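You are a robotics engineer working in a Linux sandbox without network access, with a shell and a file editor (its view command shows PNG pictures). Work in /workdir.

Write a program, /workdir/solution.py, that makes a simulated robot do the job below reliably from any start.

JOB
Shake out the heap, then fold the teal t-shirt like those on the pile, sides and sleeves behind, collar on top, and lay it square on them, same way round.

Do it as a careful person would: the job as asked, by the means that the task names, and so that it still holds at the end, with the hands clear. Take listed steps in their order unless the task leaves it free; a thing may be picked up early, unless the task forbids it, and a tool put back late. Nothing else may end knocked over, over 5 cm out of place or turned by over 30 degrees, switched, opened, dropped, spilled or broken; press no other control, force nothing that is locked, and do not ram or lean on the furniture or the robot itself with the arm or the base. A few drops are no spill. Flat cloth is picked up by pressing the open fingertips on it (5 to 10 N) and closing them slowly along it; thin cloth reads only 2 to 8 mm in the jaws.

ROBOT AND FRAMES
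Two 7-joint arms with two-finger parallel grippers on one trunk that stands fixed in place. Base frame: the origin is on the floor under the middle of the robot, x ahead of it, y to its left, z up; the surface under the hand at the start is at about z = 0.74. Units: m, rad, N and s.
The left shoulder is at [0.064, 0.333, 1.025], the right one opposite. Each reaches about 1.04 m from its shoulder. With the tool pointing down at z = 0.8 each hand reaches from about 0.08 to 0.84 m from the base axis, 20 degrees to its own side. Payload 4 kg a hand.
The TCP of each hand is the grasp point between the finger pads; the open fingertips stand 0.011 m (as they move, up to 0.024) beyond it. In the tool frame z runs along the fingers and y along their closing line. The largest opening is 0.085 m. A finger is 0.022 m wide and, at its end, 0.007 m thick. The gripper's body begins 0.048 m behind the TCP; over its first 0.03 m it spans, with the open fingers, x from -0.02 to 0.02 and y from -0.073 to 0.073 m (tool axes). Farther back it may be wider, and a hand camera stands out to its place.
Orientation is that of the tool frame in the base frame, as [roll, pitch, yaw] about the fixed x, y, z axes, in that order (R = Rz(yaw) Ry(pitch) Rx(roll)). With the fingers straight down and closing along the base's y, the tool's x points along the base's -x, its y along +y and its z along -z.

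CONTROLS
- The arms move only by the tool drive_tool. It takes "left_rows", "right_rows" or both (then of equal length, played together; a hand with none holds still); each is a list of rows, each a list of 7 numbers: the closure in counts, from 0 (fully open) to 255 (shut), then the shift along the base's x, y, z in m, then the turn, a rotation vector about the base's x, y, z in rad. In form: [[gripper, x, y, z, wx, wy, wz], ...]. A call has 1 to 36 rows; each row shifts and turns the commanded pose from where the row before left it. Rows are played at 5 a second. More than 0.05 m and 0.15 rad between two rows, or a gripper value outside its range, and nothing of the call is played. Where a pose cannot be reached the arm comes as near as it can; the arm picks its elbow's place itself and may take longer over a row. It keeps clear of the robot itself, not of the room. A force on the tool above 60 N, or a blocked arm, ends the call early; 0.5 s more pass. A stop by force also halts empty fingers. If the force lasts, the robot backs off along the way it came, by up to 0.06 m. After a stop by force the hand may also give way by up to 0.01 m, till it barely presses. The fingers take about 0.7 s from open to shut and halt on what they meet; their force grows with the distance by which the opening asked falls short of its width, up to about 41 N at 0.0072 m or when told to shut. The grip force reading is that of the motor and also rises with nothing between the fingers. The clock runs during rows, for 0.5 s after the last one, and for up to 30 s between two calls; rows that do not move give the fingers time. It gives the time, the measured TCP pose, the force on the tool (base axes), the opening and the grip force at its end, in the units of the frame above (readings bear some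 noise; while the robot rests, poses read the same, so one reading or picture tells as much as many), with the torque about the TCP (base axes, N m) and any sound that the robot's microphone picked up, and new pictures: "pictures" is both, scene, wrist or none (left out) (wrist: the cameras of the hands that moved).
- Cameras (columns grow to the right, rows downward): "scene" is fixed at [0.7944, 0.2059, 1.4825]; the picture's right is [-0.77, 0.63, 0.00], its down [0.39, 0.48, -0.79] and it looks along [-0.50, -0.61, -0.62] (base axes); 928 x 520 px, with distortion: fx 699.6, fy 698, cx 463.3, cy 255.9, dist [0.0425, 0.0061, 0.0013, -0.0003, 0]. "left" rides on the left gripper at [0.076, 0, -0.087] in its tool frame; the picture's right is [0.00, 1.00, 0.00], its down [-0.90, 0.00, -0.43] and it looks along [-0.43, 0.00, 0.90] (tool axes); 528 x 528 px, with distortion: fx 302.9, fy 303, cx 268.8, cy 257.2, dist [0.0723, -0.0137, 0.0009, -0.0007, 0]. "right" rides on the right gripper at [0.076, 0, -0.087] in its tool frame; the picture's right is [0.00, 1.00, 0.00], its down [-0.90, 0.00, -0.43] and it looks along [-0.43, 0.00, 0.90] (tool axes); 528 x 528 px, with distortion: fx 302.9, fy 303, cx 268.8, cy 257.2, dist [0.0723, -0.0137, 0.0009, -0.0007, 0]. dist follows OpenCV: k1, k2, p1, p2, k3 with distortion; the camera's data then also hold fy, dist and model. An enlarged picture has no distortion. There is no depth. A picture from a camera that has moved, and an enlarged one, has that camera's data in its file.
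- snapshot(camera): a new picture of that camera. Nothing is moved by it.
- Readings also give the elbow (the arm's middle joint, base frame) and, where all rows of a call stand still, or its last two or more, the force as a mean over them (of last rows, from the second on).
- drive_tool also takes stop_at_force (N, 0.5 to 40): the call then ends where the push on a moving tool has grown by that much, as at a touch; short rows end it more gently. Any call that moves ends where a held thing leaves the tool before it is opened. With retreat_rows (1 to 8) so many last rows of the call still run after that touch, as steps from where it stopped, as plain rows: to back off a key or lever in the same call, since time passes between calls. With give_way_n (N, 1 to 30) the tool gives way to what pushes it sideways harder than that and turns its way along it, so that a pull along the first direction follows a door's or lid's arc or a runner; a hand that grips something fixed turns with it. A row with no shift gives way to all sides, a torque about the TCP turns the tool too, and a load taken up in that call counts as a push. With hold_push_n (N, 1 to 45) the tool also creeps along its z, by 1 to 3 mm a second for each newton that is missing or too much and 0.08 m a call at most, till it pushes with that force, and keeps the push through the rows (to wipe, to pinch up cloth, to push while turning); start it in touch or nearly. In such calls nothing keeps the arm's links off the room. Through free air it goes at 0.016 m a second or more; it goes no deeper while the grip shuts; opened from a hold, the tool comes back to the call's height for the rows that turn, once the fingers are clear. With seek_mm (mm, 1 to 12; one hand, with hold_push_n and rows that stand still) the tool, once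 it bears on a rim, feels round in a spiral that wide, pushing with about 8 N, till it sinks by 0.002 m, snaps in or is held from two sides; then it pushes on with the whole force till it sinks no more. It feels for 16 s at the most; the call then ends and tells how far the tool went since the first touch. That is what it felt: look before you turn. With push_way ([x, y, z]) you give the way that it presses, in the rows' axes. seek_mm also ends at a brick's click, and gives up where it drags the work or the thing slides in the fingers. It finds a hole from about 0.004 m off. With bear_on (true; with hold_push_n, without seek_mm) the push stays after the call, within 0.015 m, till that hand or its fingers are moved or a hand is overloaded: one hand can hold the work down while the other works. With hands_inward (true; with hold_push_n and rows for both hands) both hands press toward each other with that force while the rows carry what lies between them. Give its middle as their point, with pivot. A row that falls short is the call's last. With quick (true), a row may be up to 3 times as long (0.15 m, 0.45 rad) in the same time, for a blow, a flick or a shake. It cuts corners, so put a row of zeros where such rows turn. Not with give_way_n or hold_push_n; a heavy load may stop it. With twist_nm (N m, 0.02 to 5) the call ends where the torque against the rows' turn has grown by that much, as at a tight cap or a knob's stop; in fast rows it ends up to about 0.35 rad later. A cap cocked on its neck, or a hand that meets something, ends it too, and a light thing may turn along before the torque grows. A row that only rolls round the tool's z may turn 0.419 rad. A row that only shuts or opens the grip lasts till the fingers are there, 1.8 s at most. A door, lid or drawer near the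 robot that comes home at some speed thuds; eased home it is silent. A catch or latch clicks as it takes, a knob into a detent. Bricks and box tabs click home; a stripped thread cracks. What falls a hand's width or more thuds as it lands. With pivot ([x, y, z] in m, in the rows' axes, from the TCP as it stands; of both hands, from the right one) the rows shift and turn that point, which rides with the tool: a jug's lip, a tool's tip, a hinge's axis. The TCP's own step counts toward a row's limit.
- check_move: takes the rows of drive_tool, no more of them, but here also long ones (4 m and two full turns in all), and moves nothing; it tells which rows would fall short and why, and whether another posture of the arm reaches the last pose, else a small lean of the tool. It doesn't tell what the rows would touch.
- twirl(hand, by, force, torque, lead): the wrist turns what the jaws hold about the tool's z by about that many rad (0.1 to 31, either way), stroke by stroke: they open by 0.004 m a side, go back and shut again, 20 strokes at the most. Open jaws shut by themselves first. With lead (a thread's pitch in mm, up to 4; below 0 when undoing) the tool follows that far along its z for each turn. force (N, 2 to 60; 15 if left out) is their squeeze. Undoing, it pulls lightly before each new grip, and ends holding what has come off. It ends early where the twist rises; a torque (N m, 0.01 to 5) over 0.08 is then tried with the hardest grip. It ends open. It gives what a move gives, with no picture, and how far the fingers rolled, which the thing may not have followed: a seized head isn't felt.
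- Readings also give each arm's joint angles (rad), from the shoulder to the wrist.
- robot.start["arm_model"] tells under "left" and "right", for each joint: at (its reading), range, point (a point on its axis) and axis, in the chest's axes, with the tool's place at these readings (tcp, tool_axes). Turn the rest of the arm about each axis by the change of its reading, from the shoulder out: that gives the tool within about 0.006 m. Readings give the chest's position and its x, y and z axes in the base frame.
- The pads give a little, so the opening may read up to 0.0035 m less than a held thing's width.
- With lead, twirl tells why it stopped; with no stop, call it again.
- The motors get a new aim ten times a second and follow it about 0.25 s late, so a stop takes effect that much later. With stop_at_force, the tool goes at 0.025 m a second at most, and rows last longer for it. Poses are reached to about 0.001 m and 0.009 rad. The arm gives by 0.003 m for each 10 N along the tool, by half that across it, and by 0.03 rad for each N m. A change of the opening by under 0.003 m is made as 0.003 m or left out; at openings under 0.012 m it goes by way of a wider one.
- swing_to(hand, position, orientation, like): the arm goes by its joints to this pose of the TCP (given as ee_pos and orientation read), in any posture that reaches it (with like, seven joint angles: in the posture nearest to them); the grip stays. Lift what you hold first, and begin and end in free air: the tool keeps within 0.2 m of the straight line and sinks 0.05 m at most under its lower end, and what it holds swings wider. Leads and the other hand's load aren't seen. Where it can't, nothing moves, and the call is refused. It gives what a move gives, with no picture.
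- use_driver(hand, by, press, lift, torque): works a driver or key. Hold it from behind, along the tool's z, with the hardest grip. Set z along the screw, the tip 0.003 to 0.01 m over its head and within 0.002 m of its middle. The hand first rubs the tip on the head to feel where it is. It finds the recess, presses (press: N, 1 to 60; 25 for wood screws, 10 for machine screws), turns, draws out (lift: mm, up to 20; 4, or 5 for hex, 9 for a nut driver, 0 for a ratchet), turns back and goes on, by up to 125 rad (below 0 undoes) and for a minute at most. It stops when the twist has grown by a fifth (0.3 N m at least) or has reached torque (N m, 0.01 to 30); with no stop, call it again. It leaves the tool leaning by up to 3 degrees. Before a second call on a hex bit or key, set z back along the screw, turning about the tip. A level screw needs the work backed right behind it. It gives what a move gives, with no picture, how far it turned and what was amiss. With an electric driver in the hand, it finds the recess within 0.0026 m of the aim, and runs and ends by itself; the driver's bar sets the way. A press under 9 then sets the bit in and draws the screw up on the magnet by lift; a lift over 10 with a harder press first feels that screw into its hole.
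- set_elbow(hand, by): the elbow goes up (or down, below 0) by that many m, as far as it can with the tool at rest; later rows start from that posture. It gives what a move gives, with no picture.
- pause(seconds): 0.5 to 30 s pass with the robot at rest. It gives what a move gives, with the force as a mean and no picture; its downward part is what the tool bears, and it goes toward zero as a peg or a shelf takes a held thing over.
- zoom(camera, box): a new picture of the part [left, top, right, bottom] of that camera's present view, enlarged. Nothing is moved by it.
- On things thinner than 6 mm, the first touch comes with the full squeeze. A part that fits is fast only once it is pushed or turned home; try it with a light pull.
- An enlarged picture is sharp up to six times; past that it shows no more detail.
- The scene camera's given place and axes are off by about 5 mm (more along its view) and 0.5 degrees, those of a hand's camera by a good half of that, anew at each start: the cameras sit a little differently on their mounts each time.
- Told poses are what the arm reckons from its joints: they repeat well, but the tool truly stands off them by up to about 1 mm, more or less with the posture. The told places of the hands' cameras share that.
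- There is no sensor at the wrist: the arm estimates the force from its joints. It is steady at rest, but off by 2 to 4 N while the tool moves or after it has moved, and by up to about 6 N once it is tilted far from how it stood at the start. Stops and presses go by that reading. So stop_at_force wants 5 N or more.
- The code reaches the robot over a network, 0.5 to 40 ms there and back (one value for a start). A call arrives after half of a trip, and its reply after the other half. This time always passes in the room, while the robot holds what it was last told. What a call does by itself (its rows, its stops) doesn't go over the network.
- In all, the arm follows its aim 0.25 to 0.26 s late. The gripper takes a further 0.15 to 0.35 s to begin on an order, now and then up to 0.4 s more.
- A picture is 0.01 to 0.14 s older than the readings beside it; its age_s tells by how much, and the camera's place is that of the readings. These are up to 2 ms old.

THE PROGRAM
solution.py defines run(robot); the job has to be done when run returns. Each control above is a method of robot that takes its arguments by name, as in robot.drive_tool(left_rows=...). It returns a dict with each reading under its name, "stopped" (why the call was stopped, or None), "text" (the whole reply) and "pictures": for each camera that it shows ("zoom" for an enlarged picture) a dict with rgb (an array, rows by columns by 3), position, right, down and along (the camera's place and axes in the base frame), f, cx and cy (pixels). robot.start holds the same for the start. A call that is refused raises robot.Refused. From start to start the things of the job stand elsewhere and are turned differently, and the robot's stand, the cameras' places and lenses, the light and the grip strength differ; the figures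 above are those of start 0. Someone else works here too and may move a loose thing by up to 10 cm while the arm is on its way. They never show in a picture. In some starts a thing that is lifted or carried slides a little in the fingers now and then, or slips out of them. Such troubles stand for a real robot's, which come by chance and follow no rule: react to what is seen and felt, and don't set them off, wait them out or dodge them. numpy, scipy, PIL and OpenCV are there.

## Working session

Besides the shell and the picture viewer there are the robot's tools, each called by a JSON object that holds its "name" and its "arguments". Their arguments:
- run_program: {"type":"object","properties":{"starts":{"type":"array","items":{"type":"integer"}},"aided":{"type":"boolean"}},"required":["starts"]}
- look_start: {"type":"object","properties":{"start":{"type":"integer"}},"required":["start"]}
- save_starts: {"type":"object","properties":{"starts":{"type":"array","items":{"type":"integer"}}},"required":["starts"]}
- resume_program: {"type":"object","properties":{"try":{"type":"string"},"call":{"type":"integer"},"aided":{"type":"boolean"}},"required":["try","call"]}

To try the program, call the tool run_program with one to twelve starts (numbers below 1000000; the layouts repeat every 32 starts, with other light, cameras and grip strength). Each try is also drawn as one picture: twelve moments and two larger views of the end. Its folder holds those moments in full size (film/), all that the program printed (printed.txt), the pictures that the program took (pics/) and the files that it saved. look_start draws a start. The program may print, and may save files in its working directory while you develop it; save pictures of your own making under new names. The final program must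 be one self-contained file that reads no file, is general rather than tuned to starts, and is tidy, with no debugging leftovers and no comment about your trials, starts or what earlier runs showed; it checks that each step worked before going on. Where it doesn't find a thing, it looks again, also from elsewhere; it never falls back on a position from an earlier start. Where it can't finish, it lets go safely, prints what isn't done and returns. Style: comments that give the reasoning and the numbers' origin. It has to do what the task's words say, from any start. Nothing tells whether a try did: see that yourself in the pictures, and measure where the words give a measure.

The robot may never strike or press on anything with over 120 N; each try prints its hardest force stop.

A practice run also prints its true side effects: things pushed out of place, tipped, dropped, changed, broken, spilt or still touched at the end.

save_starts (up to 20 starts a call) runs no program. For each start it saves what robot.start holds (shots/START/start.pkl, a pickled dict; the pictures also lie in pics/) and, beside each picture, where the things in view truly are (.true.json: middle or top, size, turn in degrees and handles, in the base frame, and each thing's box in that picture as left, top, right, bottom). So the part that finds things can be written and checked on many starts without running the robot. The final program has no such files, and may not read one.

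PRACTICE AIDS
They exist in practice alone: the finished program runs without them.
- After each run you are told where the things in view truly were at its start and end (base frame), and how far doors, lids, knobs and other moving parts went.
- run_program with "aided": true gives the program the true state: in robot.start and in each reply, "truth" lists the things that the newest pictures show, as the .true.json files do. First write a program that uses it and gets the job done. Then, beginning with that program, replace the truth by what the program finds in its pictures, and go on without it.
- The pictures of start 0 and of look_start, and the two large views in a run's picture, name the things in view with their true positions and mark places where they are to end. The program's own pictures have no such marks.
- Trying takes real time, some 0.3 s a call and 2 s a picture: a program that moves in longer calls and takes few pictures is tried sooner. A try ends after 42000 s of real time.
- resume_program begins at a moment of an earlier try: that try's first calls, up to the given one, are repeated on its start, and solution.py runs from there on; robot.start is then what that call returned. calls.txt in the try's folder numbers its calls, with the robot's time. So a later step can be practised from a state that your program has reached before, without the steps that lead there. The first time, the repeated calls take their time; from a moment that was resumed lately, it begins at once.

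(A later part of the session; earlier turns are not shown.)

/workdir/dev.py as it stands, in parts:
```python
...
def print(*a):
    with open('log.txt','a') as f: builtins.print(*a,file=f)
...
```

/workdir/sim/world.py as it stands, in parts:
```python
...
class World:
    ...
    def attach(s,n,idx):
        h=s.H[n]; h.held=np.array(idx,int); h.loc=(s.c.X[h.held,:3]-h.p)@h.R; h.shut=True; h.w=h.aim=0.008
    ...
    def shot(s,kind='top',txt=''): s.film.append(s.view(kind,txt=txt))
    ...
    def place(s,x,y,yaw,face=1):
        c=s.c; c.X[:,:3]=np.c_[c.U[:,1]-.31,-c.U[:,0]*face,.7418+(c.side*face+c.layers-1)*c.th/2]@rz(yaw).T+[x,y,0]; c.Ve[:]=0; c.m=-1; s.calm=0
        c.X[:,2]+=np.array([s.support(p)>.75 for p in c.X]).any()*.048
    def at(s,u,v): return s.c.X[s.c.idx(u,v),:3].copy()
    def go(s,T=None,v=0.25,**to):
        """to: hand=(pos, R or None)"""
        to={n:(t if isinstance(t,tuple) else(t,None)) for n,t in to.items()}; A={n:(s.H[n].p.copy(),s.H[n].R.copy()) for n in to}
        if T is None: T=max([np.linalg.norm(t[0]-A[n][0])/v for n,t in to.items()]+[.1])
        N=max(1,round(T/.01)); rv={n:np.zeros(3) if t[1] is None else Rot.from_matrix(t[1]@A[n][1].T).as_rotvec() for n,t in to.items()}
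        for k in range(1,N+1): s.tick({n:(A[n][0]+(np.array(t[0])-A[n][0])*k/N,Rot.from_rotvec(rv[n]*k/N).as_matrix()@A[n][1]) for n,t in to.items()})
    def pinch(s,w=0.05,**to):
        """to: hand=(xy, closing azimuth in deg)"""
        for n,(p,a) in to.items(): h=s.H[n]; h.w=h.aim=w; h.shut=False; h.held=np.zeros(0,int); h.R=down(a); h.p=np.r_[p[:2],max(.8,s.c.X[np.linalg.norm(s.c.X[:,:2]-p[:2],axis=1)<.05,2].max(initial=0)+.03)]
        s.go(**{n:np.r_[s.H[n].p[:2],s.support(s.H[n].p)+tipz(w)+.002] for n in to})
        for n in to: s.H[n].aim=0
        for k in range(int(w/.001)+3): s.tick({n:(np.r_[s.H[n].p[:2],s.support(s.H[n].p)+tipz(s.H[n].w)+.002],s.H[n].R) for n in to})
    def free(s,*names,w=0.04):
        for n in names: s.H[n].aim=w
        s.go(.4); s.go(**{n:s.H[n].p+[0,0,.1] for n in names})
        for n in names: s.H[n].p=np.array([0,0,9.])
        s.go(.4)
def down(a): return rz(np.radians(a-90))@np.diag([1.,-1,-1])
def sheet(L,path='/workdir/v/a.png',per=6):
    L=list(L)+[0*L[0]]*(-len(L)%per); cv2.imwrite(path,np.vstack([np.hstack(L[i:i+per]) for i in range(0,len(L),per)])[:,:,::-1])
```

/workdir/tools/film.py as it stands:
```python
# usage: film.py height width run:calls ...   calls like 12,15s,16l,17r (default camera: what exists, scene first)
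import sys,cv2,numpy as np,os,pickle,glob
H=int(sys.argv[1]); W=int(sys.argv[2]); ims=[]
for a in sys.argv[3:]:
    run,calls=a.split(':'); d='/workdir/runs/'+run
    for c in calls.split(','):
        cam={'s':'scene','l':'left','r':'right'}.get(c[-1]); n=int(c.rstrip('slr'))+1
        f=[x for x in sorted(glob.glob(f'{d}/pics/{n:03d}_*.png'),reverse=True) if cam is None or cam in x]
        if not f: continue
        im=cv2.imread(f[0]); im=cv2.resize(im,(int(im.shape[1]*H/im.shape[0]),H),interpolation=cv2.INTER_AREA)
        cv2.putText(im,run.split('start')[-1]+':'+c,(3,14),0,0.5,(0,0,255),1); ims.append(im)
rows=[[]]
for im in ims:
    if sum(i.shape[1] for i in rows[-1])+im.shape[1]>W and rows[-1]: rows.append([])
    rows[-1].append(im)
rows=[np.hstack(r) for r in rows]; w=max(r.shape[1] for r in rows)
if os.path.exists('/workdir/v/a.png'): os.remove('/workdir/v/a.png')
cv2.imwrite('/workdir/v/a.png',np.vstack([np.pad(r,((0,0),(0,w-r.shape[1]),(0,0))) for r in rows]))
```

```bash
cd /workdir; cat sim/fake.py sim/tryit.py
```

```text
from world import *
from kin import Arm
class Refused(Exception): pass
WALL=[-0.6,-0.703,-0.54,-0.537,-0.585,-0.6,-0.545,-0.535,-0.597,-0.5,-0.497,-0.49,-0.535,-0.497,-0.6,-0.587,-0.502,-0.492,-0.6,-0.49,-0.495,-0.603,-0.593,-0.49,-0.5,-0.487,-0.54,-0.5,-0.54,-0.5,-0.492,-0.482]
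NEAR=[.22,.19,.245,.19,.20,.22,.21,.24,.20,.20,.29,.19,.24,.235,.21,.20,.24,.22,.19,.22,.27,.19,.20,.2,.25,.2,.25,.2,.22,.265,.2,.2]
def seg(a,b,r):
    n=max(2,int(np.linalg.norm(b-a)/.025)); return np.c_[np.linspace(a,b,n),np.full(n,r)]
def spheres(A,q,w):
    p,R,P,_=A.fk(q,True); t=lambda *v:p+R@v
    L={'upper':seg(P[1],P[3],.05),'fore':seg(P[3],P[5],.045),'wrist':seg(P[5],t(0,0,-.1),.043),
       'cam':np.array([[*t(.082,0,-.1),.03],[*t(.058,.03,-.155),.02],[*t(.058,-.03,-.155),.02]]),
       'hand':np.array([[*t(0,g*(.031+w*.26),-.063),.02] for g in(-1,1)]),'tip':np.array([[*t(0,g*(w/2+.003),tipz(w)-.008-k),.008] for g in(-1,1) for k in(0,.025)])}
    L['base']=seg(P[1]*[1,1,0]+[0,0,.76],P[1],.05); return L
class Fake:
    Refused=Refused
    def __init__(s,n,cloth=True,out='.',seed=0,slip=0,state=None,**k):
        st=pickle.load(open(f'/workdir/shots/{n%32}/start.pkl','rb')); s.rng=np.random.default_rng(seed+n); s.out=out; s.cloth=cloth; s.slip=slip
        T=[t for c in('left','right','scene') for t in json.load(open(f'/workdir/shots/{n%32}/pics/000_{c}.true.json'))['things']]
        f=[t for t in T if t['name'].startswith('folded') and t['centre'][2]>.77]; pile=(*f[0]['centre'][:2],np.radians(f[0]['yaw']+90)) if f else(NEAR[n%32]+.23,WALL[n%32]+.76,.05)
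        s.w=w=World(WALL[n%32],NEAR[n%32],pile,**k); s.A={h:Arm(st,h) for h in w.H}; s.q={h:np.array(state[h+'_joint angles']) if state else s.A[h].at.copy() for h in w.H}; s.n=0; s.warn=[]; s.k=0
        s.cam={}; s.cmd={}; s.F={h:0. for h in w.H}; s.lag={}; s.gq={h:[] for h in w.H}
        for h,H in w.H.items():
            H.p,H.R=s.A[h].fk(s.q[h]); s.cmd[h]=(H.p.copy(),H.R.copy()); s.lag[h]=[s.cmd[h]]*2; c=st['pictures'][h]; p0,R0=s.A[h].fk(s.A[h].at)
            s.cam[h]=(dict(c,rgb=None),R0.T@(c['position']-p0),{a:R0.T@c[a] for a in('right','down','along')},s.rng.normal(0,.0017,3),Rot.from_rotvec(s.rng.normal(0,.003,3)).as_matrix())
        s.scene=dict(st['pictures']['scene'],rgb=None); w.arms=s.arm_boxes; s.heap=[t for t in T if t['name']=='teal t-shirt'][0]['centre']
        s.st0=st
    def begin(s,X=None):
        if X is not None: c=s.w.c; c.X[:,:3]=X; c.Ve[:]=0; c.m=-1
        s.start=dict(s.reply(['left','right','scene']),arm_model=s.st0['arm_model']); return s
    def arm_boxes(s):
        L=[]
        for h,A in s.A.items():
            p,R,P,_=A.fk(s.q[h],True)
            for a,b in((P[1]*[1,1,0]+[0,0,.74],P[1]),(P[1],P[3]),(P[3],P[5]),(P[5],p-.145*R[:,2])):
                z=(b-a)/np.linalg.norm(b-a); x=np.cross(z,[.1,.9,.2]); x/=np.linalg.norm(x); L.append(((a+b)/2,np.stack([x,np.cross(z,x),z],1),[.035,.035,np.linalg.norm(b-a)/2],(235,235,235)))
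        return L
    def picture(s,n):
        if n=='scene': c=dict(s.scene); c['rgb']=render.draw(c,928,520,s.w,s.w.boxes())
        else:
            c,p,ax,dp,dR=s.cam[n]; H=s.w.H[n]; c=dict(c,position=H.p+H.R@p,**{a:H.R@v for a,v in ax.items()})
            c['rgb']=render.draw(dict(c,position=H.p+H.R@(p+dp),**{a:H.R@dR@v for a,v in ax.items()}),528,528,s.w,s.w.boxes())
        return c
    def reply(s,pics=(),stop=None):
        r={'time':round(s.w.t,1),'text':'','stopped':stop,'chest position':[0,0,1.0247],'chest axes':np.eye(3).tolist(),'pictures':{n:s.picture(n) for n in pics}}
        for h,H in s.w.H.items():
            r.update({h+'_ee_pos':H.p.round(4).tolist(),h+'_orientation':Rot.from_matrix(H.R).as_euler('xyz').tolist(),h+'_joint angles':s.q[h].round(3).tolist(),
                      h+'_width':(H.read if H.shut else round(H.w,4)),h+'_contact_force':[0,0,round(s.F[h],1)],h+'_elbow':s.A[h].fk(s.q[h],True)[2][3].tolist()})
        if getattr(s,'aided',0): r['truth']=[dict(name='teal t-shirt',own_corners=[s.w.at(*p).round(3).tolist() for p in((-.23,0),(.23,0),(.347,.47),(-.347,.47))],neck=s.w.at(0,.606).round(3).tolist(),lies_open=0,top_z=0,centre=s.w.c.X[:,:3].mean(0).tolist())]
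        return r
    def note(s,t):
        t=f'call {s.n}: {t}'
        if not any(x.split('=')[0]==t.split('=')[0] for x in s.warn): s.warn.append(t); open(s.out+'/warn.txt','a').write(t+'\n')
    def check(s):
        w=s.w; S={h:spheres(s.A[h],s.q[h],w.H[h].w) for h in s.A}
        for h,L in S.items():
            if s.q[h][1]<0.03 and s.n>3: s.note(f'{h} q2 ={s.q[h][1]:.2f}')
            for k,b in L.items():
                if k=='base': continue
                sup=np.array([w.support(x) for x in b])
                for nm,d,lim in(('wall',b[:,1]-w.wall,.012),('back',w.back-b[:,0],.012),('table',b[:,2]-sup+(k=='tip'),.003),('pole',np.hypot(b[:,0]-.05,b[:,1])-.025,.02)):
                    if (d-b[:,3]).min()<lim: s.note(f'{h} {k} {nm} ={(d-b[:,3]).min():.3f}')
        for k,a in S['left'].items():
            for j,b in S['right'].items():
                d=(np.linalg.norm(a[:,None,:3]-b[:,:3],axis=2)-a[:,3:]-b[:,3]).min()
                if d<.025: s.note(f'left {k} right {j} ={d:.3f}')
    def solve(s,h,p,R):
        q,e=s.A[h].ik(p,R,s.q[h]); dq=abs(q-s.q[h]).max(); s.q[h]=q
        if dq>.45: s.note(f'{h} joint step ={dq:.2f}')
        if e>.002: s.note(f'{h} unreachable ={e:.3f} at {p.round(2)}'); return s.A[h].fk(q)
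        return p,R
    def run(s,T,to,limit=60,push=None):
        w=s.w; N=max(1,round(T/.01)); A=dict(s.cmd); rv={h:Rot.from_matrix(t[1]@A[h][1].T).as_rotvec() for h,t in to.items()}
        for k in range(1,N+1):
            P={}
            for h,H in w.H.items():
                if h in to: s.cmd[h]=(A[h][0]+(to[h][0]-A[h][0])*k/N,Rot.from_rotvec(rv[h]*k/N).as_matrix()@A[h][1] if abs(rv[h]).max()>1e-9 else A[h][1])
                x=s.cmd[h]
                for j in(0,1): y=s.lag[h][j]; x=s.lag[h][j]=(y[0]+(x[0]-y[0])*.12,y[1]+(x[1]-y[1])*.12)
                u,_,v=np.linalg.svd(x[1]); p,R=x[0].copy(),u@v; tips=[p+R@[0,g*H.w/2,tipz(H.w)] for g in(-1,1)]
                pen=max(w.support(t)+.002-t[2]+.011*abs(R[2,0]) for t in tips); s.F[h]=max(pen,0)*3300; p[2]+=max(pen,0); P[h]=(p,R)
                if push and h in push[0] and (H.aim>=H.w or s.F[h]>push[1]):
                    d=np.array([0,0,np.clip((s.F[h]-push[1])*.002,-.016,.03)*.01]); A[h]=(A[h][0]+d,A[h][1]); s.cmd[h]=(s.cmd[h][0]+d,s.cmd[h][1]); s.lag[h]=[(a+d,b) for a,b in s.lag[h]]; s.crept[h]=s.crept[h]+d
                    if h in to: to[h]=(to[h][0]+d,to[h][1])
                while s.gq[h] and s.gq[h][0][0]<=w.t: H.aim=s.gq[h].pop(0)[1]
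            if s.cloth: w.tick(P)
            else:
                w.t+=.01
                for h,H in w.H.items(): H.p,H.R=P[h]; H.w+=np.clip(H.aim-H.w,-.001,.001); H.shut=H.w<.001; H.read=.0048
            if limit<20 and len(to)==2 and all(len(H.held) for H in w.H.values()):
                a,b=(H.held for H in w.H.values()); X=w.c.X[:,:3]; U=w.c.U
                if (np.linalg.norm(X[a][:,None]-X[b],axis=2)/np.linalg.norm(U[a][:,None]-U[b],axis=2).clip(.05)).max()>1.025: s.F['left']=99
            if max(s.F.values())>limit:
                for h,H in w.H.items(): s.cmd[h]=(H.p-[0,0,min(s.F[h],4)/3300],H.R); s.lag[h]=[s.cmd[h]]*2
                return True
    def done(s,pics,stop=None):
        if s.cloth and getattr(s,'filming',0): s.w.shot('side' if max(H.p[2]*(len(H.held)>0) for H in s.w.H.values())>1.0 else 'top',f'#{s.n}')
        return s.reply(pics,stop)
    def drive_tool(s,left_rows=None,right_rows=None,pictures='none',quick=False,stop_at_force=None,hold_push_n=None,push_way=None):
        s.n+=1; rows={h:np.array(r,float) for h,r in(('left',left_rows),('right',right_rows)) if r is not None}; m=3 if quick else 1; n=len(next(iter(rows.values()))); stop=None; w=s.w
        for r in rows.values():
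            if len(r)!=n or not 1<=n<=36 or np.linalg.norm(r[:,1:4],axis=1).max()>.05*m or np.linalg.norm(r[:,4:],axis=1).max()>.42*m or r[:,0].min()<0 or r[:,0].max()>255 or not np.isfinite(r).all(): raise ValueError('bad rows')
        push=hold_push_n and(list(rows),hold_push_n); aim={h:s.cmd[h] for h in rows}; s.crept={h:np.zeros(3) for h in rows}; t0=w.t; had={h:len(H.held) for h,H in w.H.items()}
        for i in range(n):
            to={}; T=.2
            for h,r in rows.items():
                aim[h]=(aim[h][0]+r[i,1:4],Rot.from_rotvec(r[i,4:]).as_matrix()@aim[h][1]); to[h]=s.solve(h,aim[h][0]+s.crept[h],aim[h][1]); g=.085*(1-r[i,0]/255); H=w.H[h]
                last=s.gq[h][-1][1] if s.gq[h] else H.aim
                if abs(g-last)>1e-4:
                    s.gq[h].append((w.t+.25,g))
                    if not any(x[i,1:].any() for x in rows.values()): T=max(T,.45+abs(g-H.w)/.1)
                if stop_at_force: T=max(T,np.linalg.norm(r[i,1:4])/.025)
            s.check()
            if s.run(T,to,stop_at_force or 60,push):
                stop='the force on the tool changed by as much as was asked' if stop_at_force else 'the force on the tool passed its limit at 60 N'
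                if not stop_at_force: s.note('60 N stop')
                break
            for h,H in w.H.items():
                if len(H.held) and H.p[2]>.85 and s.rng.random()<s.slip: H.held=H.held[:0]; H.read=0.; stop=f'stopped in row {i} ({h} hand): the held thing left the tool'; s.note('slip')
            if stop: break
        s.run(.5,{},push=push)
        for h in rows: s.q[h]=s.A[h].ik(*s.cmd[h],s.q[h])[0]
        if w.t-t0>7 and any(had.values()): s.note(f'long call ={w.t-t0:.1f}')
        return s.done({'none':[],'scene':['scene'],'wrist':list(rows),'both':list(rows)+['scene']}[pictures],stop)
    def swing_to(s,hand,position,orientation,like=None):
        s.n+=1; q0=s.q[hand]; q,e=s.A[hand].ik(np.array(position),Rot.from_euler('xyz',orientation).as_matrix(),q0 if like is None else like,200)
        if e>.003: s.note('swing refused'); raise Refused('no posture')
        for k in range(1,13): s.q[hand]=q0+(q-q0)*k/12; s.check(); s.run(.2,{hand:s.A[hand].fk(s.q[hand])})
        s.run(.5,{}); return s.done([])
    def pause(s,seconds): s.n+=1; s.run(seconds,{}); return s.done([])
    def snapshot(s,camera): s.n+=1; return s.reply([camera])
if __name__=='__main__':
    for run,n in(('008_start11',11),('008_start24',24),('007_start20',20)):
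        f=Fake(n,False,'/tmp'); L=pickle.load(open(f'/workdir/runs/{run}/log.pkl','rb'))
        for i,(name,k,r) in enumerate(L):
            k=dict(k); k.pop('pictures',0); getattr(f,name)(**k)
            print(i+1,*[f"{np.round(r[h+'_joint angles'],2)[[0,1,2,4]]} {f.q[h][[0,1,2,4]].round(2)} |" for h in f.q],r['time'])
            for h in f.q: f.q[h]=np.array(r[h+'_joint angles']); f.cmd[h]=f.A[h].fk(f.q[h]); f.lag[h]=[f.cmd[h]]*2
        print(*f.warn,sep='\n')
# usage: tryit.py [key=value ...] starts...
import sys; sys.path.insert(0,'/workdir')
from fake import *
import fold, traceback, io, contextlib, time
from multiprocessing import Pool
O=dict(c=.024,layers=1,slip=0,seed=0,init='loose',steps=5,size=200,per=7); O.update({k:(v if k=='init' else eval(v)) for k,v in(a.split('=') for a in sys.argv[1:] if '=' in a)})
def held(w): return ' '.join(f"{n[0]}{w.c.U[H.held].mean(0).round(2)}±{w.c.U[H.held].std(0).max():.2f}" for n,H in w.H.items() if len(H.held))
def job(n):
    out=f'/tmp/fake{n}'; os.makedirs(out,exist_ok=True); open(out+'/warn.txt','w'); L=O['layers']
    f=Fake(n,True,out,O['seed'],O['slip'],c=O['c'],layers=L,h=.0115 if L==1 else .013); w=f.w; rng=np.random.default_rng(n+O['seed'])
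    if O['init']=='heap': f.begin(np.load(f'/workdir/sim/heap{L}_{(n+O["seed"])%(6 if L==1 else 2)}.npy')@rz(rng.uniform(0,6)).T+[f.heap[0],max(f.heap[1],w.wall+.2),0])
    elif O['init']=='loose': w.place(.6,w.wall+.36,rng.uniform(-.2,.2),rng.choice([-1,1])); w.c.X[:,1]=np.maximum(w.c.X[:,1],w.wall+.003); w.go(1.); f.begin()
    else: w.place(max(.3,w.pile[0]-.14)+.21,max(w.wall,w.pile[1]-.7)+.34,-np.pi/2,1 if O['init']=='up' else -1); w.go(1.); f.begin()
    buf=open(out+'/log.txt','w+',1); fold.MOST_STEPS=O['steps']
    class J(fold.Job): pass
    def wrap(name,kind):
        def g(self,*a,**k):
            n0=f.n
            try: return getattr(fold.Job,name)(self,*a,**k)
            finally: print(f'  {name} calls {n0+1}-{f.n} t={w.t:.0f} cpu={time.process_time():.0f} {held(w)}'); w.shot(kind,f'{n} {name}')
        setattr(J,name,g)
    for name,kind in dict(grasp_heap='side',take_hem='side',take_sleeve='side',spread='top',take_shoulder='top',fold_across='top',fold_onto_pile='top').items(): wrap(name,kind)
    if O['init']=='loose':
        def grasp(self,hand):
            J.grasp_heap=fold.Job.grasp_heap; self.arms.pinch({'right':self.arms.facing('right',w.at(rng.uniform(-.08,.08),.48)[:2],.74)},.06)
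        J.grasp_heap=grasp
    f.filming=len(sys.argv)>1 and O.get('film',0)
    with contextlib.redirect_stdout(buf):
        try: J(f).run()
        except Exception: traceback.print_exc(file=buf)
    X=(w.c.X[:,:3]-[*w.pile[:2],.783])@rz(w.pile[2]); w.shot('top',str(n))
    print(f'== {n} W{w.wall:.2f} pile {w.pile.round(2)} t={w.t:.0f} box',X.min(0).round(3),X.max(0).round(3)); buf.seek(0); print(buf.read()+'; '.join(x[5:] for x in f.warn if 'left q2' not in x),flush=True)
    pickle.dump(w.film,open(out+'/film.pkl','wb')); return w.film
if __name__=='__main__':
    with Pool(2) as p: R=p.map(job,[int(a) for a in sys.argv[1:] if '=' not in a],1)
    z=O['size']; sheet([cv2.resize(i,(z,z),interpolation=cv2.INTER_AREA) for r in R for i in r+[0*r[0]]*(-len(r)%O['per'])],per=O['per'])
```

```bash
cd /workdir; cat sim/world.py; cat sim/t9.py; cat sim/t7.py | head -50; cat tools/kin.py
```

```text
import sys,os,json,pickle; sys.path[:0]=['/workdir/sim','/workdir/tools']
import numpy as np, cv2
from scipy.spatial.transform import Rotation as Rot
from cloth import *; import render
def rz(a): return Rot.from_euler('z',a).as_matrix()
def tipz(w): return 0.011+0.013*(1-(w/0.085)**2)
class Hand:
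    def __init__(s,p):
        s.p=np.array(p,float); s.R=np.diag([1.,-1,-1]); s.w=0.085; s.aim=0.085; s.held=np.zeros(0,int); s.loc=None; s.drag=None; s.read=0.; s.shut=False
def folded(U):
    u,v=U.T.copy(); z=np.zeros(len(u)); m=abs(u)>.14; u[m]=np.sign(u[m])*(.28-abs(u[m])); z[m]-=.005
    m=v<.255; v[m]=.51-v[m]; z[m]=-.015-z[m]; return np.c_[v-.438,-u,z]
class World:
    def __init__(s,wall=-0.6,near=0.22,pile=(0.44,0.13,0.),**k):
        s.c=Cloth(**k); s.wall,s.near,s.back=wall,near,near+0.8; s.pile=np.array(pile,float); s.c.lo=[-9,wall+.002,.7415]; s.c.hi=[s.back-.002,9,9]
        s.H={'left':Hand([.4,.4,1.6]),'right':Hand([.4,-.4,1.6])}; s.t=0; s.calm=0; s.film=[]; s.arms=lambda:[]; s.one_layer=False
    def support(s,p):
        l=rz(-s.pile[2])[:2,:2]@(p[:2]-s.pile[:2]); return 0.783 if abs(l[0])<.18 and abs(l[1])<.143 else 0.74
    def meshes(s):
        c=s.c; X=folded(c.U)@rz(s.pile[2]).T+[*s.pile[:2],0.783]; T=c.T[c.tl>0]
        return [(c.X[:,:3],c.U,c.T,c.tl),(X,c.U,T,np.ones(len(T)))]
    def boxes(s):
        R=rz(s.pile[2]); L=[(np.r_[s.pile[:2],.743]+R@[.005,-.008,0],R,[.185,.15,.003],(215,170,120)),(np.r_[s.pile[:2],.756]+R@[-.012,-.006,0],R,[.165,.14,.011],render.TEAL)]
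        L.append((np.array([.62,s.pile[1]+.43,.78]),rz(.5),[.08,.08,.04],(235,190,50)))
        for h in s.H.values():
            for g in(-1,1):
                L.append((h.p+h.R@[0,g*(h.w/2+.0035),tipz(h.w)-.02],h.R,[.011,.0035,.02],(50,50,50))); L.append((h.p+h.R@[0,g*(h.w/2+.016),tipz(h.w)-.062],h.R,[.014,.012,.024],(40,40,40)))
            L.append((h.p+h.R@[0,0,-.105],h.R,[.03,.04,.04],(35,35,35)))
        return L+s.arms()
    def colliders(s,vel):
        B=[box(np.r_[s.pile[:2],.74],rz(s.pile[2]),[.168,.131,.033],.013,s.c.mus),box([.62,s.pile[1]+.43,.76],np.eye(3),[.02,.02,.001],.09)]
        for n,h in s.H.items():
            for g in(-1,1):
                tz=tipz(h.w); gap=(h.p+h.R[:,2]*tz)[2]-s.support(h.p); bare=h.drag is not None and not len(h.drag[(g+1)//2][0]); tz-=-0.003 if bare else max(0,0.014-gap)+0.003
                B.append(box(h.p+h.R@[0,g*(max(h.w,.008)/2+.005),tz-.03],h.R,[.009,.0025,.03],.0045,.4,vel[n]))
            B.append(box(h.p+h.R@[0,0,-.14],h.R,[.015,.025,.075],.02,.3,vel[n]))
        return np.array(B)
    def attach(s,n,idx):
        h=s.H[n]; h.held=np.array(idx,int); h.loc=(s.c.X[h.held,:3]-h.p)@h.R; h.shut=True; h.w=h.aim=0.008
    def fingers(s,h,dt):
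        c=s.c; L=(c.X[:,:3]-h.p)@h.R; tz=tipz(h.w)
        if h.aim>h.w+1e-4 and (not h.shut or h.aim>0.012):
            h.w=min(h.aim,h.w+0.12*dt); h.held=np.zeros(0,int); h.shut=False; h.drag=None
        elif h.aim<h.w-1e-4 and not h.shut:
            if h.drag is None:
                h.drag=[]
                for g in(-1,1):
                    tip=h.p+h.R@[0,g*(h.w/2+.003),tz]; d=c.X[:,:3]-tip; a=h.R[:,1]*[1,1,0]; a/=np.linalg.norm(a)+1e-9
                    m=(abs(d@a)<.003+c.h*.45)&(abs(d@[-a[1],a[0],0])<.009+c.h*.4)&(abs(d[:,2])<.03)&(tip[2]-s.support(tip)<.009)
                    h.drag.append((np.where(m)[0],-g*a))
            mid=(abs(L[:,0])<.011+c.h*.3)&(abs(L[:,1])<h.w/2+.001)&(L[:,2]<tz+.004)&(L[:,2]>-.05); c.Ve[mid&(c.W>0),2]+=np.where(c.X[mid&(c.W>0),2]-s.support(h.p)<.012,0.15,0)*any(len(i) for i,_ in h.drag)
            h.w=max(h.aim,h.w-0.1*dt); m=(abs(L[:,0])<.011+c.h*.3)&(abs(L[:,1])<max(h.w/2,.004)+.002)&(L[:,2]<tz+.001)&(L[:,2]>-.04)
            if h.aim<.006 and h.w<=min(0.008+0.0004*m.sum()/c.layers,0.03):
                h.shut=True; h.drag=None
                if m.sum()>=2: h.held=np.where(m)[0]; h.loc=L[m]; h.read=float(np.clip(np.ceil(m.sum()/c.layers/5)*0.0024,0.0024,0.02))
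                else: h.read=0.
        else: h.drag=None
    def tick(s,poses,dt=0.01):
        c=s.c; vel={n:(poses[n][0]-h.p)/dt if n in poses else np.zeros(3) for n,h in s.H.items()}; s.t+=dt
        awake=s.calm<0.6
        for n,h in s.H.items():
            mv=n in poses and (abs(vel[n]).max()>1e-4 or abs(poses[n][1]-h.R).max()>1e-5)
            if (mv or (abs(h.aim-h.w)>1e-4 and not(h.shut and h.aim<.012))) and (len(h.held) or (abs(c.X[:,:3]-(h.p-.03*h.R[:,2]))<.075).all(1).any()): awake=True; s.calm=min(s.calm,0.3 if not len(h.held) else 0)
        if awake: B=s.colliders(vel)
        c.W[:]=1
        for n,h in s.H.items():
            if n in poses: h.p,h.R=poses[n]
            if abs(h.aim-h.w)>1e-4: s.fingers(h,dt)
            else: h.drag=None
            if len(h.held): c.W[h.held]=0; c.Ve[h.held,:3]=(h.p+h.loc@h.R.T-c.X[h.held,:3])/dt
            for i,a in h.drag or[]: c.W[i]=0; c.Ve[i,:3]=a*0.05
        if awake: c.step(dt,B); s.calm=s.calm+dt if c.M[0]<0.006 else 0
    def view(s,kind='top',n=330,txt=''):
        cam={'top':render.lookat([.58,s.wall+.48,4.7],[.58,s.wall+.48,.74],n*3.96/1.05,n,n,(1,0,0)),'side':render.lookat([1.9,s.wall-.7,1.9],[.55,s.wall+.4,1.0],n*1.75,n,n),
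             'back':render.lookat([-1.2,s.wall+.9,1.9],[.55,s.wall+.4,1.0],n*1.75,n,n)}[kind]
        im=render.draw(cam,n,n,s,s.boxes(),False); cv2.putText(im,f'{s.t:.0f} {txt}',(3,12),0,.42,(255,40,40),1); return im
    def shot(s,kind='top',txt=''): s.film.append(s.view(kind,txt=txt))
    def save(s,path='/workdir/v/a.png',per=6): sheet(s.film,path,per)
    # idealised helpers for physics studies
    def place(s,x,y,yaw,face=1):
        c=s.c; c.X[:,:3]=np.c_[c.U[:,1]-.31,-c.U[:,0]*face,.7418+(c.side*face+c.layers-1)*c.th/2]@rz(yaw).T+[x,y,0]; c.Ve[:]=0; c.m=-1; s.calm=0
        c.X[:,2]+=np.array([s.support(p)>.75 for p in c.X]).any()*.048
    def at(s,u,v): return s.c.X[s.c.idx(u,v),:3].copy()
    def go(s,T=None,v=0.25,**to):
        """to: hand=(pos, R or None)"""
        to={n:(t if isinstance(t,tuple) else(t,None)) for n,t in to.items()}; A={n:(s.H[n].p.copy(),s.H[n].R.copy()) for n in to}
        if T is None: T=max([np.linalg.norm(t[0]-A[n][0])/v for n,t in to.items()]+[.1])
        N=max(1,round(T/.01)); rv={n:np.zeros(3) if t[1] is None else Rot.from_matrix(t[1]@A[n][1].T).as_rotvec() for n,t in to.items()}
        for k in range(1,N+1): s.tick({n:(A[n][0]+(np.array(t[0])-A[n][0])*k/N,Rot.from_rotvec(rv[n]*k/N).as_matrix()@A[n][1]) for n,t in to.items()})
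    def pinch(s,w=0.05,**to):
        """to: hand=(xy, closing azimuth in deg)"""
        for n,(p,a) in to.items(): h=s.H[n]; h.w=h.aim=w; h.shut=False; h.held=np.zeros(0,int); h.R=down(a); h.p=np.r_[p[:2],max(.8,s.c.X[np.linalg.norm(s.c.X[:,:2]-p[:2],axis=1)<.05,2].max(initial=0)+.03)]
        s.go(**{n:np.r_[s.H[n].p[:2],s.support(s.H[n].p)+tipz(w)+.002] for n in to})
        for n in to: s.H[n].aim=0
        for k in range(int(w/.001)+3): s.tick({n:(np.r_[s.H[n].p[:2],s.support(s.H[n].p)+tipz(s.H[n].w)+.002],s.H[n].R) for n in to})
    def free(s,*names,w=0.04):
        for n in names: s.H[n].aim=w
        s.go(.4); s.go(**{n:s.H[n].p+[0,0,.1] for n in names})
        for n in names: s.H[n].p=np.array([0,0,9.])
        s.go(.4)
def down(a): return rz(np.radians(a-90))@np.diag([1.,-1,-1])
def sheet(L,path='/workdir/v/a.png',per=6):
    L=list(L)+[0*L[0]]*(-len(L)%per); cv2.imwrite(path,np.vstack([np.hstack(L[i:i+per]) for i in range(0,len(L),per)])[:,:,::-1])
from world import *
from multiprocessing import Pool
A=np.array
def job(a):
    c,layers,uu,lift=a; w=World(wall=-.55,pile=(.43,.9,0),c=c,layers=layers,h=.0115 if layers==1 else .013); w.c.lo[1]=-9
    w.place(.53,-.2,-np.pi/2,1); w.go(.3); P=[w.at(s*uu,.25) for s in(-1,1)]; P.sort(key=lambda p:p[0])
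    w.pinch(.05,left=(P[1],70),right=(P[0],90)); m=(P[0]+P[1])/2; R0={n:h.R for n,h in w.H.items()}
    def to(x,y,z,ang,**k):
        d=rz(np.radians(ang))@[uu,0,0]; w.go(left=(A([x,y,z])+d,rz(np.radians(ang))@R0['left']),right=(A([x,y,z])-d,rz(np.radians(ang))@R0['right']),**k)
    to(m[0],m[1],1.0,0); to(m[0]+.05,m[1],1.17,20); to(.76,-.2,1.17,90); 
    if lift:
        for z in(1.27,1.17): to(.76,-.2,z,90,T=.25)
    w.go(.8); w.shot('side',str(a)); w.shot('back')
    to(.76,-.2,1.12,90); to(.66,-.2,1.0,90); w.shot('side'); to(.42,-.2,.80,90); to(.40,-.2,.775,90)
    w.free('left','right'); w.go(.5); w.shot(); w.shot('side'); w.shot('back')
    return w.film
if __name__=='__main__':
    with Pool(2) as p: R=p.map(job,[(.016,1,.2,0),(.022,1,.2,0),(.028,1,.2,0),(.022,2,.2,0),(.022,1,.21,1),(.022,2,.21,1)],1)
    sheet([cv2.resize(i,(220,220),interpolation=cv2.INTER_AREA) for i in sum(R,[])])
from t5 import *
def crossed(c,layers,f=.25):
    w=World(wall=-.55,pile=(.43,.9,0),c=c,layers=layers,h=.0115 if layers==1 else .013); w.c.lo[1]=-9; C=w.c; u,v=C.U.T; r=.008+C.side*C.th/2
    a=np.clip((v-f)/.008+np.pi/2,0,np.pi); ex=np.maximum(abs(v-f)-.008*np.pi/2,0)
    C.X[:,:3]=np.c_[.3+ex-r*np.sin(a),-.2-u,.7415+.009-r*np.cos(a)]; C.Ve[:]=0; w.go(.8); return w
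def job(a):
    c,layers,tilt=a; w=crossed(c,layers); x0=w.c.X[:,0].min(); py=.2; px=.43; F=.137
    w.pinch(.045,left=(A([x0+.018,-.2-F]),90),right=(A([x0+.322,-.2-F]),90)); w.shot('top',str(a)); print([len(h.held) for h in w.H.values()])
    xa,xb=w.H['left'].p[0],w.H['right'].p[0]; P=lambda y,z,dx=0,t=0,**k:w.go(left=A([xa+dx,y,z+t]),right=A([xb+dx,y,z]),**k)
    for t in np.linspace(0,np.pi/2,5)[1:]: P(-.2-F+.3*(1-np.cos(t)),.77+.4*np.sin(t))
    P(0,1.36,t=tilt); w.pile[1]=py; dx=px-.186-x0; w.wall=-.3; Z=.785+.012
    P(py-.07,1.33,dx,tilt); w.go(1.); w.shot('side'); w.shot('back')
    P(py-.07,Z+.48,dx,tilt); P(py+.04,Z+.37,dx,tilt/2); P(py+.135,Z+.28,dx); w.go(.3); w.shot('side')
    P(py+.05,Z+.21,dx); P(py-F+.03,Z+.05,dx); P(py-F,Z+.02,dx)
    w.free('left','right'); w.go(.5); w.wall=py-.48; w.shot(); w.shot('side'); X=w.c.X[:,:3]-[px,py,.785]; print(a,X.min(0).round(3),X.max(0).round(3),flush=True)
    return w.film
if __name__=='__main__':
    with Pool(2) as p: R=p.map(job,[(.016,1,0),(.022,1,0),(.028,1,0),(.022,2,0)],1)
    sheet([cv2.resize(i,(280,280),interpolation=cv2.INTER_AREA) for i in sum(R,[])])
import numpy as np, pickle
from scipy.spatial.transform import Rotation as Rot
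from scipy.optimize import least_squares
def rod(a,t):
    K=np.array([[0,-a[2],a[1]],[a[2],0,-a[0]],[-a[1],a[0],0]]); return np.eye(3)+np.sin(t)*K+(1-np.cos(t))*K@K
class Arm:
    def __init__(s,start,h):
        m=start['arm_model'][h]; c=np.array(start['chest position'])
        s.at=np.array(m['at']); s.rng=np.array(m['range']); s.pt=np.array(m['point'])+c
        s.ax=np.array(m['axis']); s.ax/=np.linalg.norm(s.ax,axis=1)[:,None]
        s.tcp=np.array(m['tcp'])+c; s.R=np.array(m['tool_axes']).T
    def fk(s,q,full=False):
        R=np.eye(3);t=np.zeros(3);P=[];A=[]
        for i in range(7):
            P.append(R@s.pt[i]+t);A.append(R@s.ax[i])
            Ri=rod(s.ax[i],q[i]-s.at[i]); t=t+R@(s.pt[i]-Ri@s.pt[i]); R=R@Ri
        if full: return R@s.tcp+t,R@s.R,np.array(P),np.array(A)
        return R@s.tcp+t,R@s.R
    def ik(s,p,R,q0,it=60):
        q=np.array(q0,float)
        for k in range(it):
            a,B,P,A=s.fk(q,True)
            e=np.r_[p-a,0.3*Rot.from_matrix(R@B.T).as_rotvec()]
            if np.linalg.norm(e)<3e-4: break
            J=np.vstack([np.cross(A,a-P).T,0.3*A.T])
            dq=J.T@np.linalg.solve(J@J.T+1e-3*np.eye(6),e)
            lock=((q<=s.rng[:,0]+1e-6)&(dq<0))|((q>=s.rng[:,1]-1e-6)&(dq>0))
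            if lock.any():
                J[:,lock]=0; dq=J.T@np.linalg.solve(J@J.T+1e-3*np.eye(6),e)
            q=np.clip(q+dq*min(1,0.4/max(1e-9,abs(dq).max())),s.rng[:,0],s.rng[:,1])
        return q,np.linalg.norm(e)
def tool(z,x):
    z=np.array(z,float);z/=np.linalg.norm(z);x=np.array(x,float);x-=z*(x@z);x/=np.linalg.norm(x)
    return np.stack([x,np.cross(z,x),z],1)
```

```bash
cd /workdir/sim; cat > t10.py <<'E'
from world import *
from multiprocessing import Pool
A=np.array
def job(a):
    c,layers,sl,extra=a; w=World(wall=-.5,pile=(.43,.2,0),c=c,layers=layers,h=.0115 if layers==1 else .013); w.pile[1]=.9
    w.place(.6,-.1,-np.pi/2,-1); w.go(.3)
    sg=1 if w.at(.2,.02)[0]>w.at(-.2,.02)[0] else -1
    P=[w.at(sg*.21,.025),w.at(sg*sl[0],sl[1])]; d=np.linalg.norm(P[0]-P[1])+extra
    w.pinch(.045,left=(P[0],70),right=(P[1],90)); y=-.35; w.pile[1]=.2
    to=lambda x,z,**k:w.go(left=A([x,y+d,z+.022]),right=A([x,y,z+.022]),**k)
    w.pile[1]=.9; to(.8,1.1); to(.92,1.46); w.pile[1]=.2
    for z in(1.36,1.46,1.36,1.46): to(.92,z,T=.2)
    w.go(.5); w.shot('side',str(a)); w.shot('back'); print(a,'low',(1.46-w.c.X[:,2].min()).round(3),'d',d.round(3))
    to(.95,1.41); to(.75,1.24); to(.45,.95); to(.27,.81); w.shot('side')
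    w.free('left','right'); w.go(.3); w.shot(); w.shot('side')
    return w.film
if __name__=='__main__':
    T=(.322,.465); M=(.295,.43)
    with Pool(2) as p: R=p.map(job,[(.018,1,T,0),(.028,1,T,0),(.022,2,T,0),(.022,1,T,.02),(.022,1,M,0),(.022,1,T,-.02)],1)
    sheet([cv2.resize(i,(300,300),interpolation=cv2.INTER_AREA) for i in sum(R,[])],per=5)
E
time python t10.py
```

```text
(0.018, 1, (0.322, 0.465), 0) low 0.578 d 0.461
(0.022, 2, (0.322, 0.465), 0) low 0.63 d 0.452
(0.022, 1, (0.295, 0.43), 0) low 0.621 d 0.418
real	0m37.419s
user	1m11.518s
sys	0m0.123s
```

View /workdir/v/a.png

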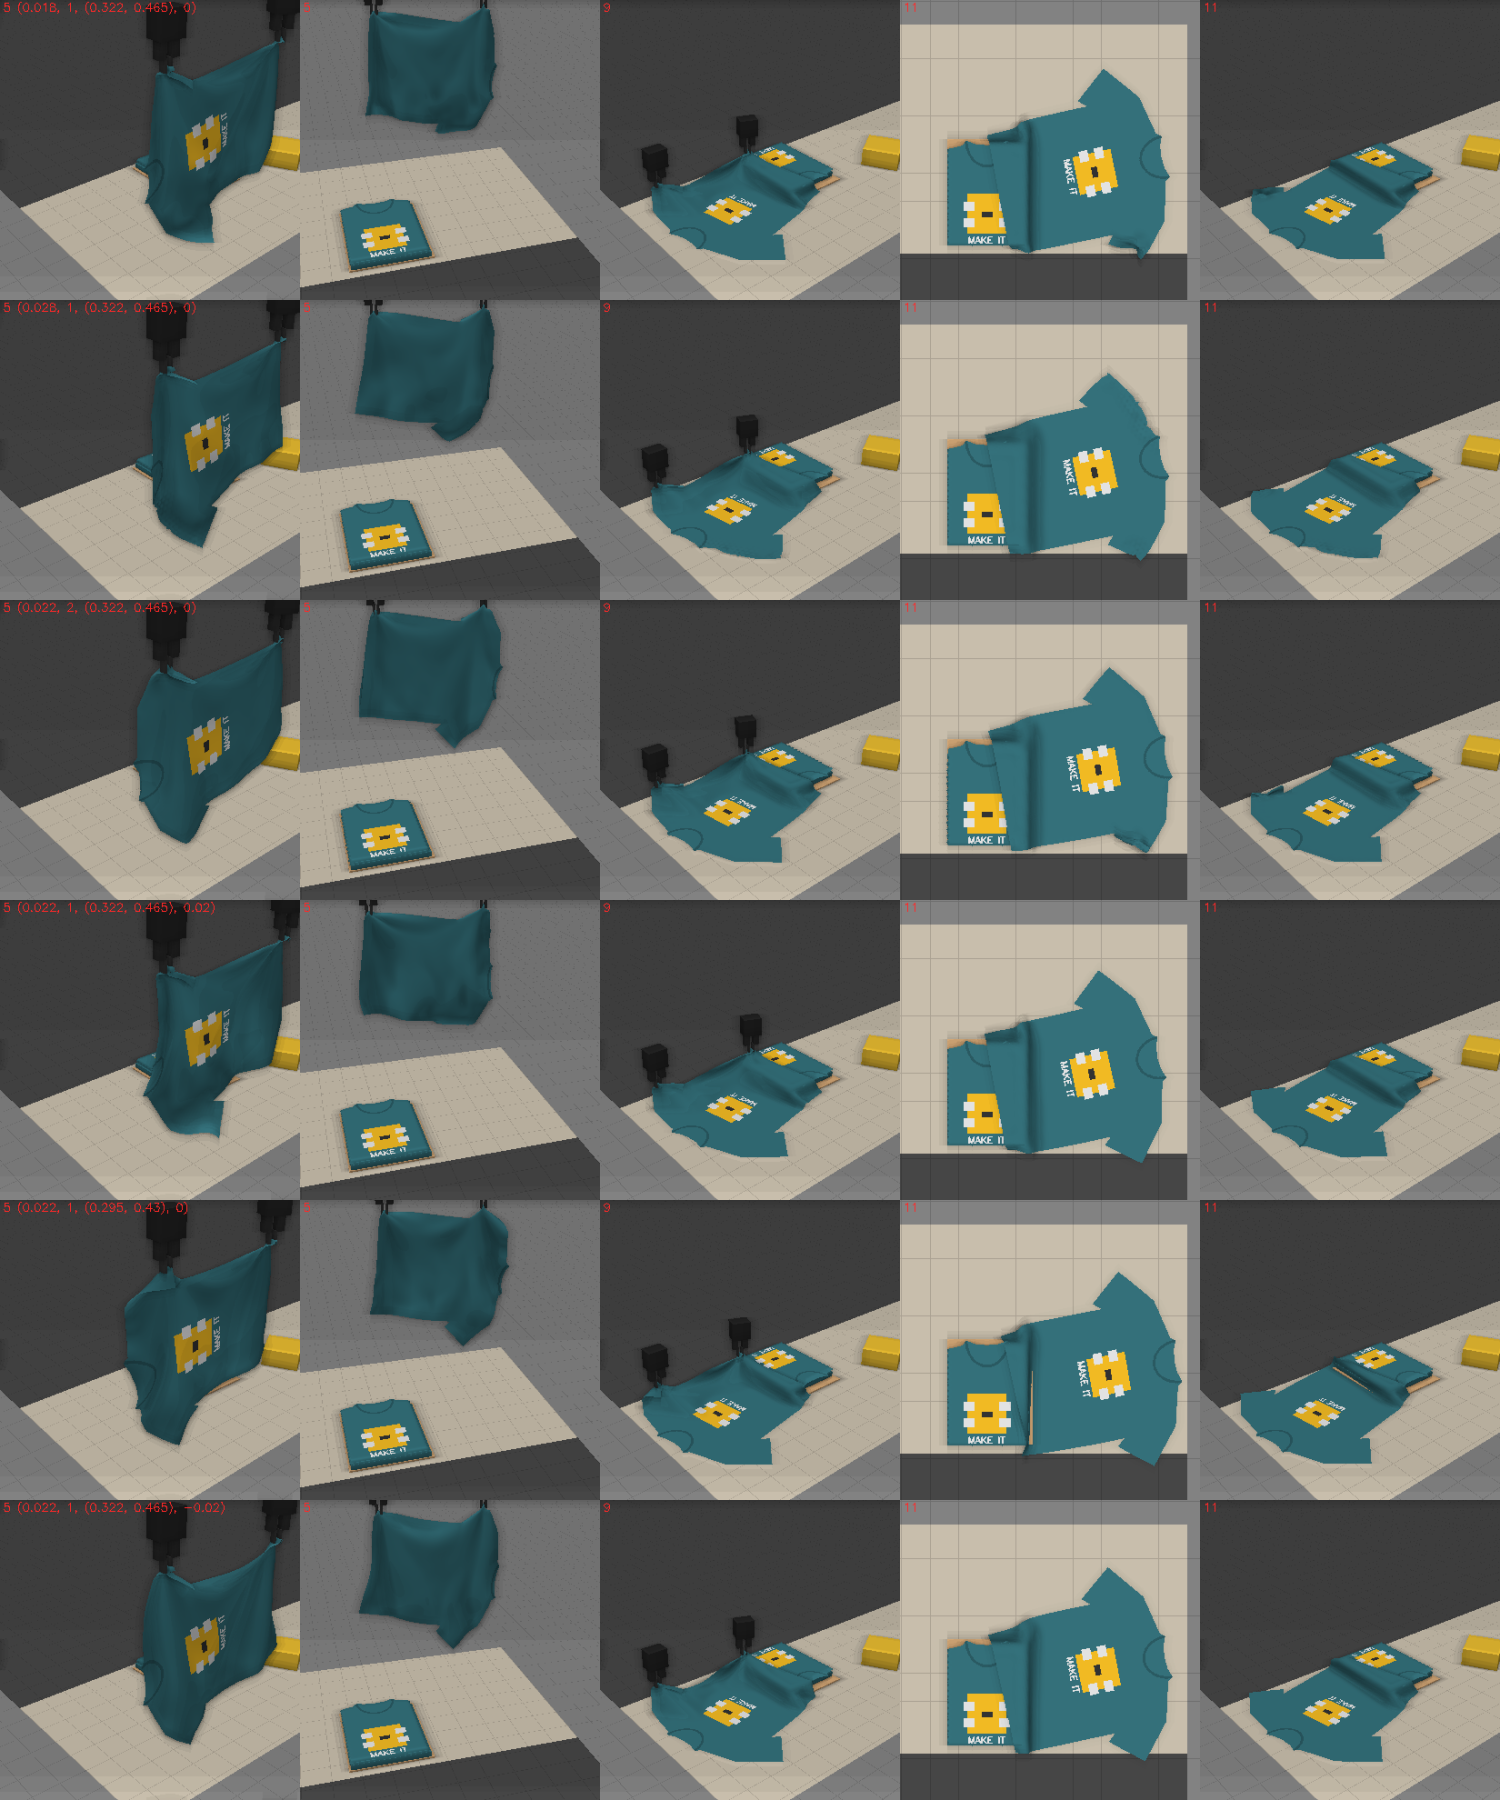

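```bash
cd /workdir/sim; cat > t11.py <<'E'
from world import *
from multiprocessing import Pool
A=np.array
def job(a):
    c,both,uv=a; w=World(wall=-.9,pile=(.43,.9,0),c=c,layers=2,h=.013); w.place(.6,-.1,-np.pi/2,1); w.go(.2); C=w.c
    m=(np.linalg.norm(C.U-uv,axis=1)<.012)&((C.side>0)|both); h=w.H['right']; h.R=down(90); h.p=np.r_[C.X[m,:2].mean(0),.765]; w.attach('right',np.where(m)[0])
    h.loc=h.loc*[1,.3,1]+[0,0,-.012]
    w.go(right=A([.6,-.1,1.5]),v=.35)
    for z in(1.4,1.5,1.4,1.5): w.go(right=A([.6,-.1,z]),T=.2)
    w.go(.6); z=1.5; print(a,'H',[round(z-w.at(s*.23,0)[2],2) for s in(-1,1)],'S',[round(z-w.at(s*.3,.42)[2],2) for s in(-1,1)],'neck',round(z-w.at(0,.606)[2],2),'mean',round(z-C.X[:,2].mean(),2),flush=True); w.shot('side',str(a)); return w.film
if __name__=='__main__':
    with Pool(2) as p: R=p.map(job,[(.022,0,(.02,.33)),(.022,1,(.02,.33)),(.028,0,(.02,.33)),(.028,1,(.02,.33))],1)
E
time python t11.py; cd ..; python tools/film.py 400 1500 011_start27:64,65,66 011_start1:58,59 011_start10:80 011_start16:79
```

```text
(0.022, 0, (0.02, 0.33)) H [np.float64(0.36), np.float64(0.38)] S [np.float64(0.09), np.float64(0.09)] neck 0.1 mean 0.19
(0.022, 1, (0.02, 0.33)) H [np.float64(0.07), np.float64(0.03)] S [np.float64(0.05), np.float64(0.03)] neck 0.03 mean 0.05
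(0.028, 0, (0.02, 0.33)) H [np.float64(0.36), np.float64(0.36)] S [np.float64(0.08), np.float64(0.07)] neck 0.1 mean 0.17
(0.028, 1, (0.02, 0.33)) H [np.float64(0.04), np.float64(0.02)] S [np.float64(0.05), np.float64(0.02)] neck 0.03 mean 0.05
real	3m43.625s
user	6m6.998s
sys	0m0.112s
```

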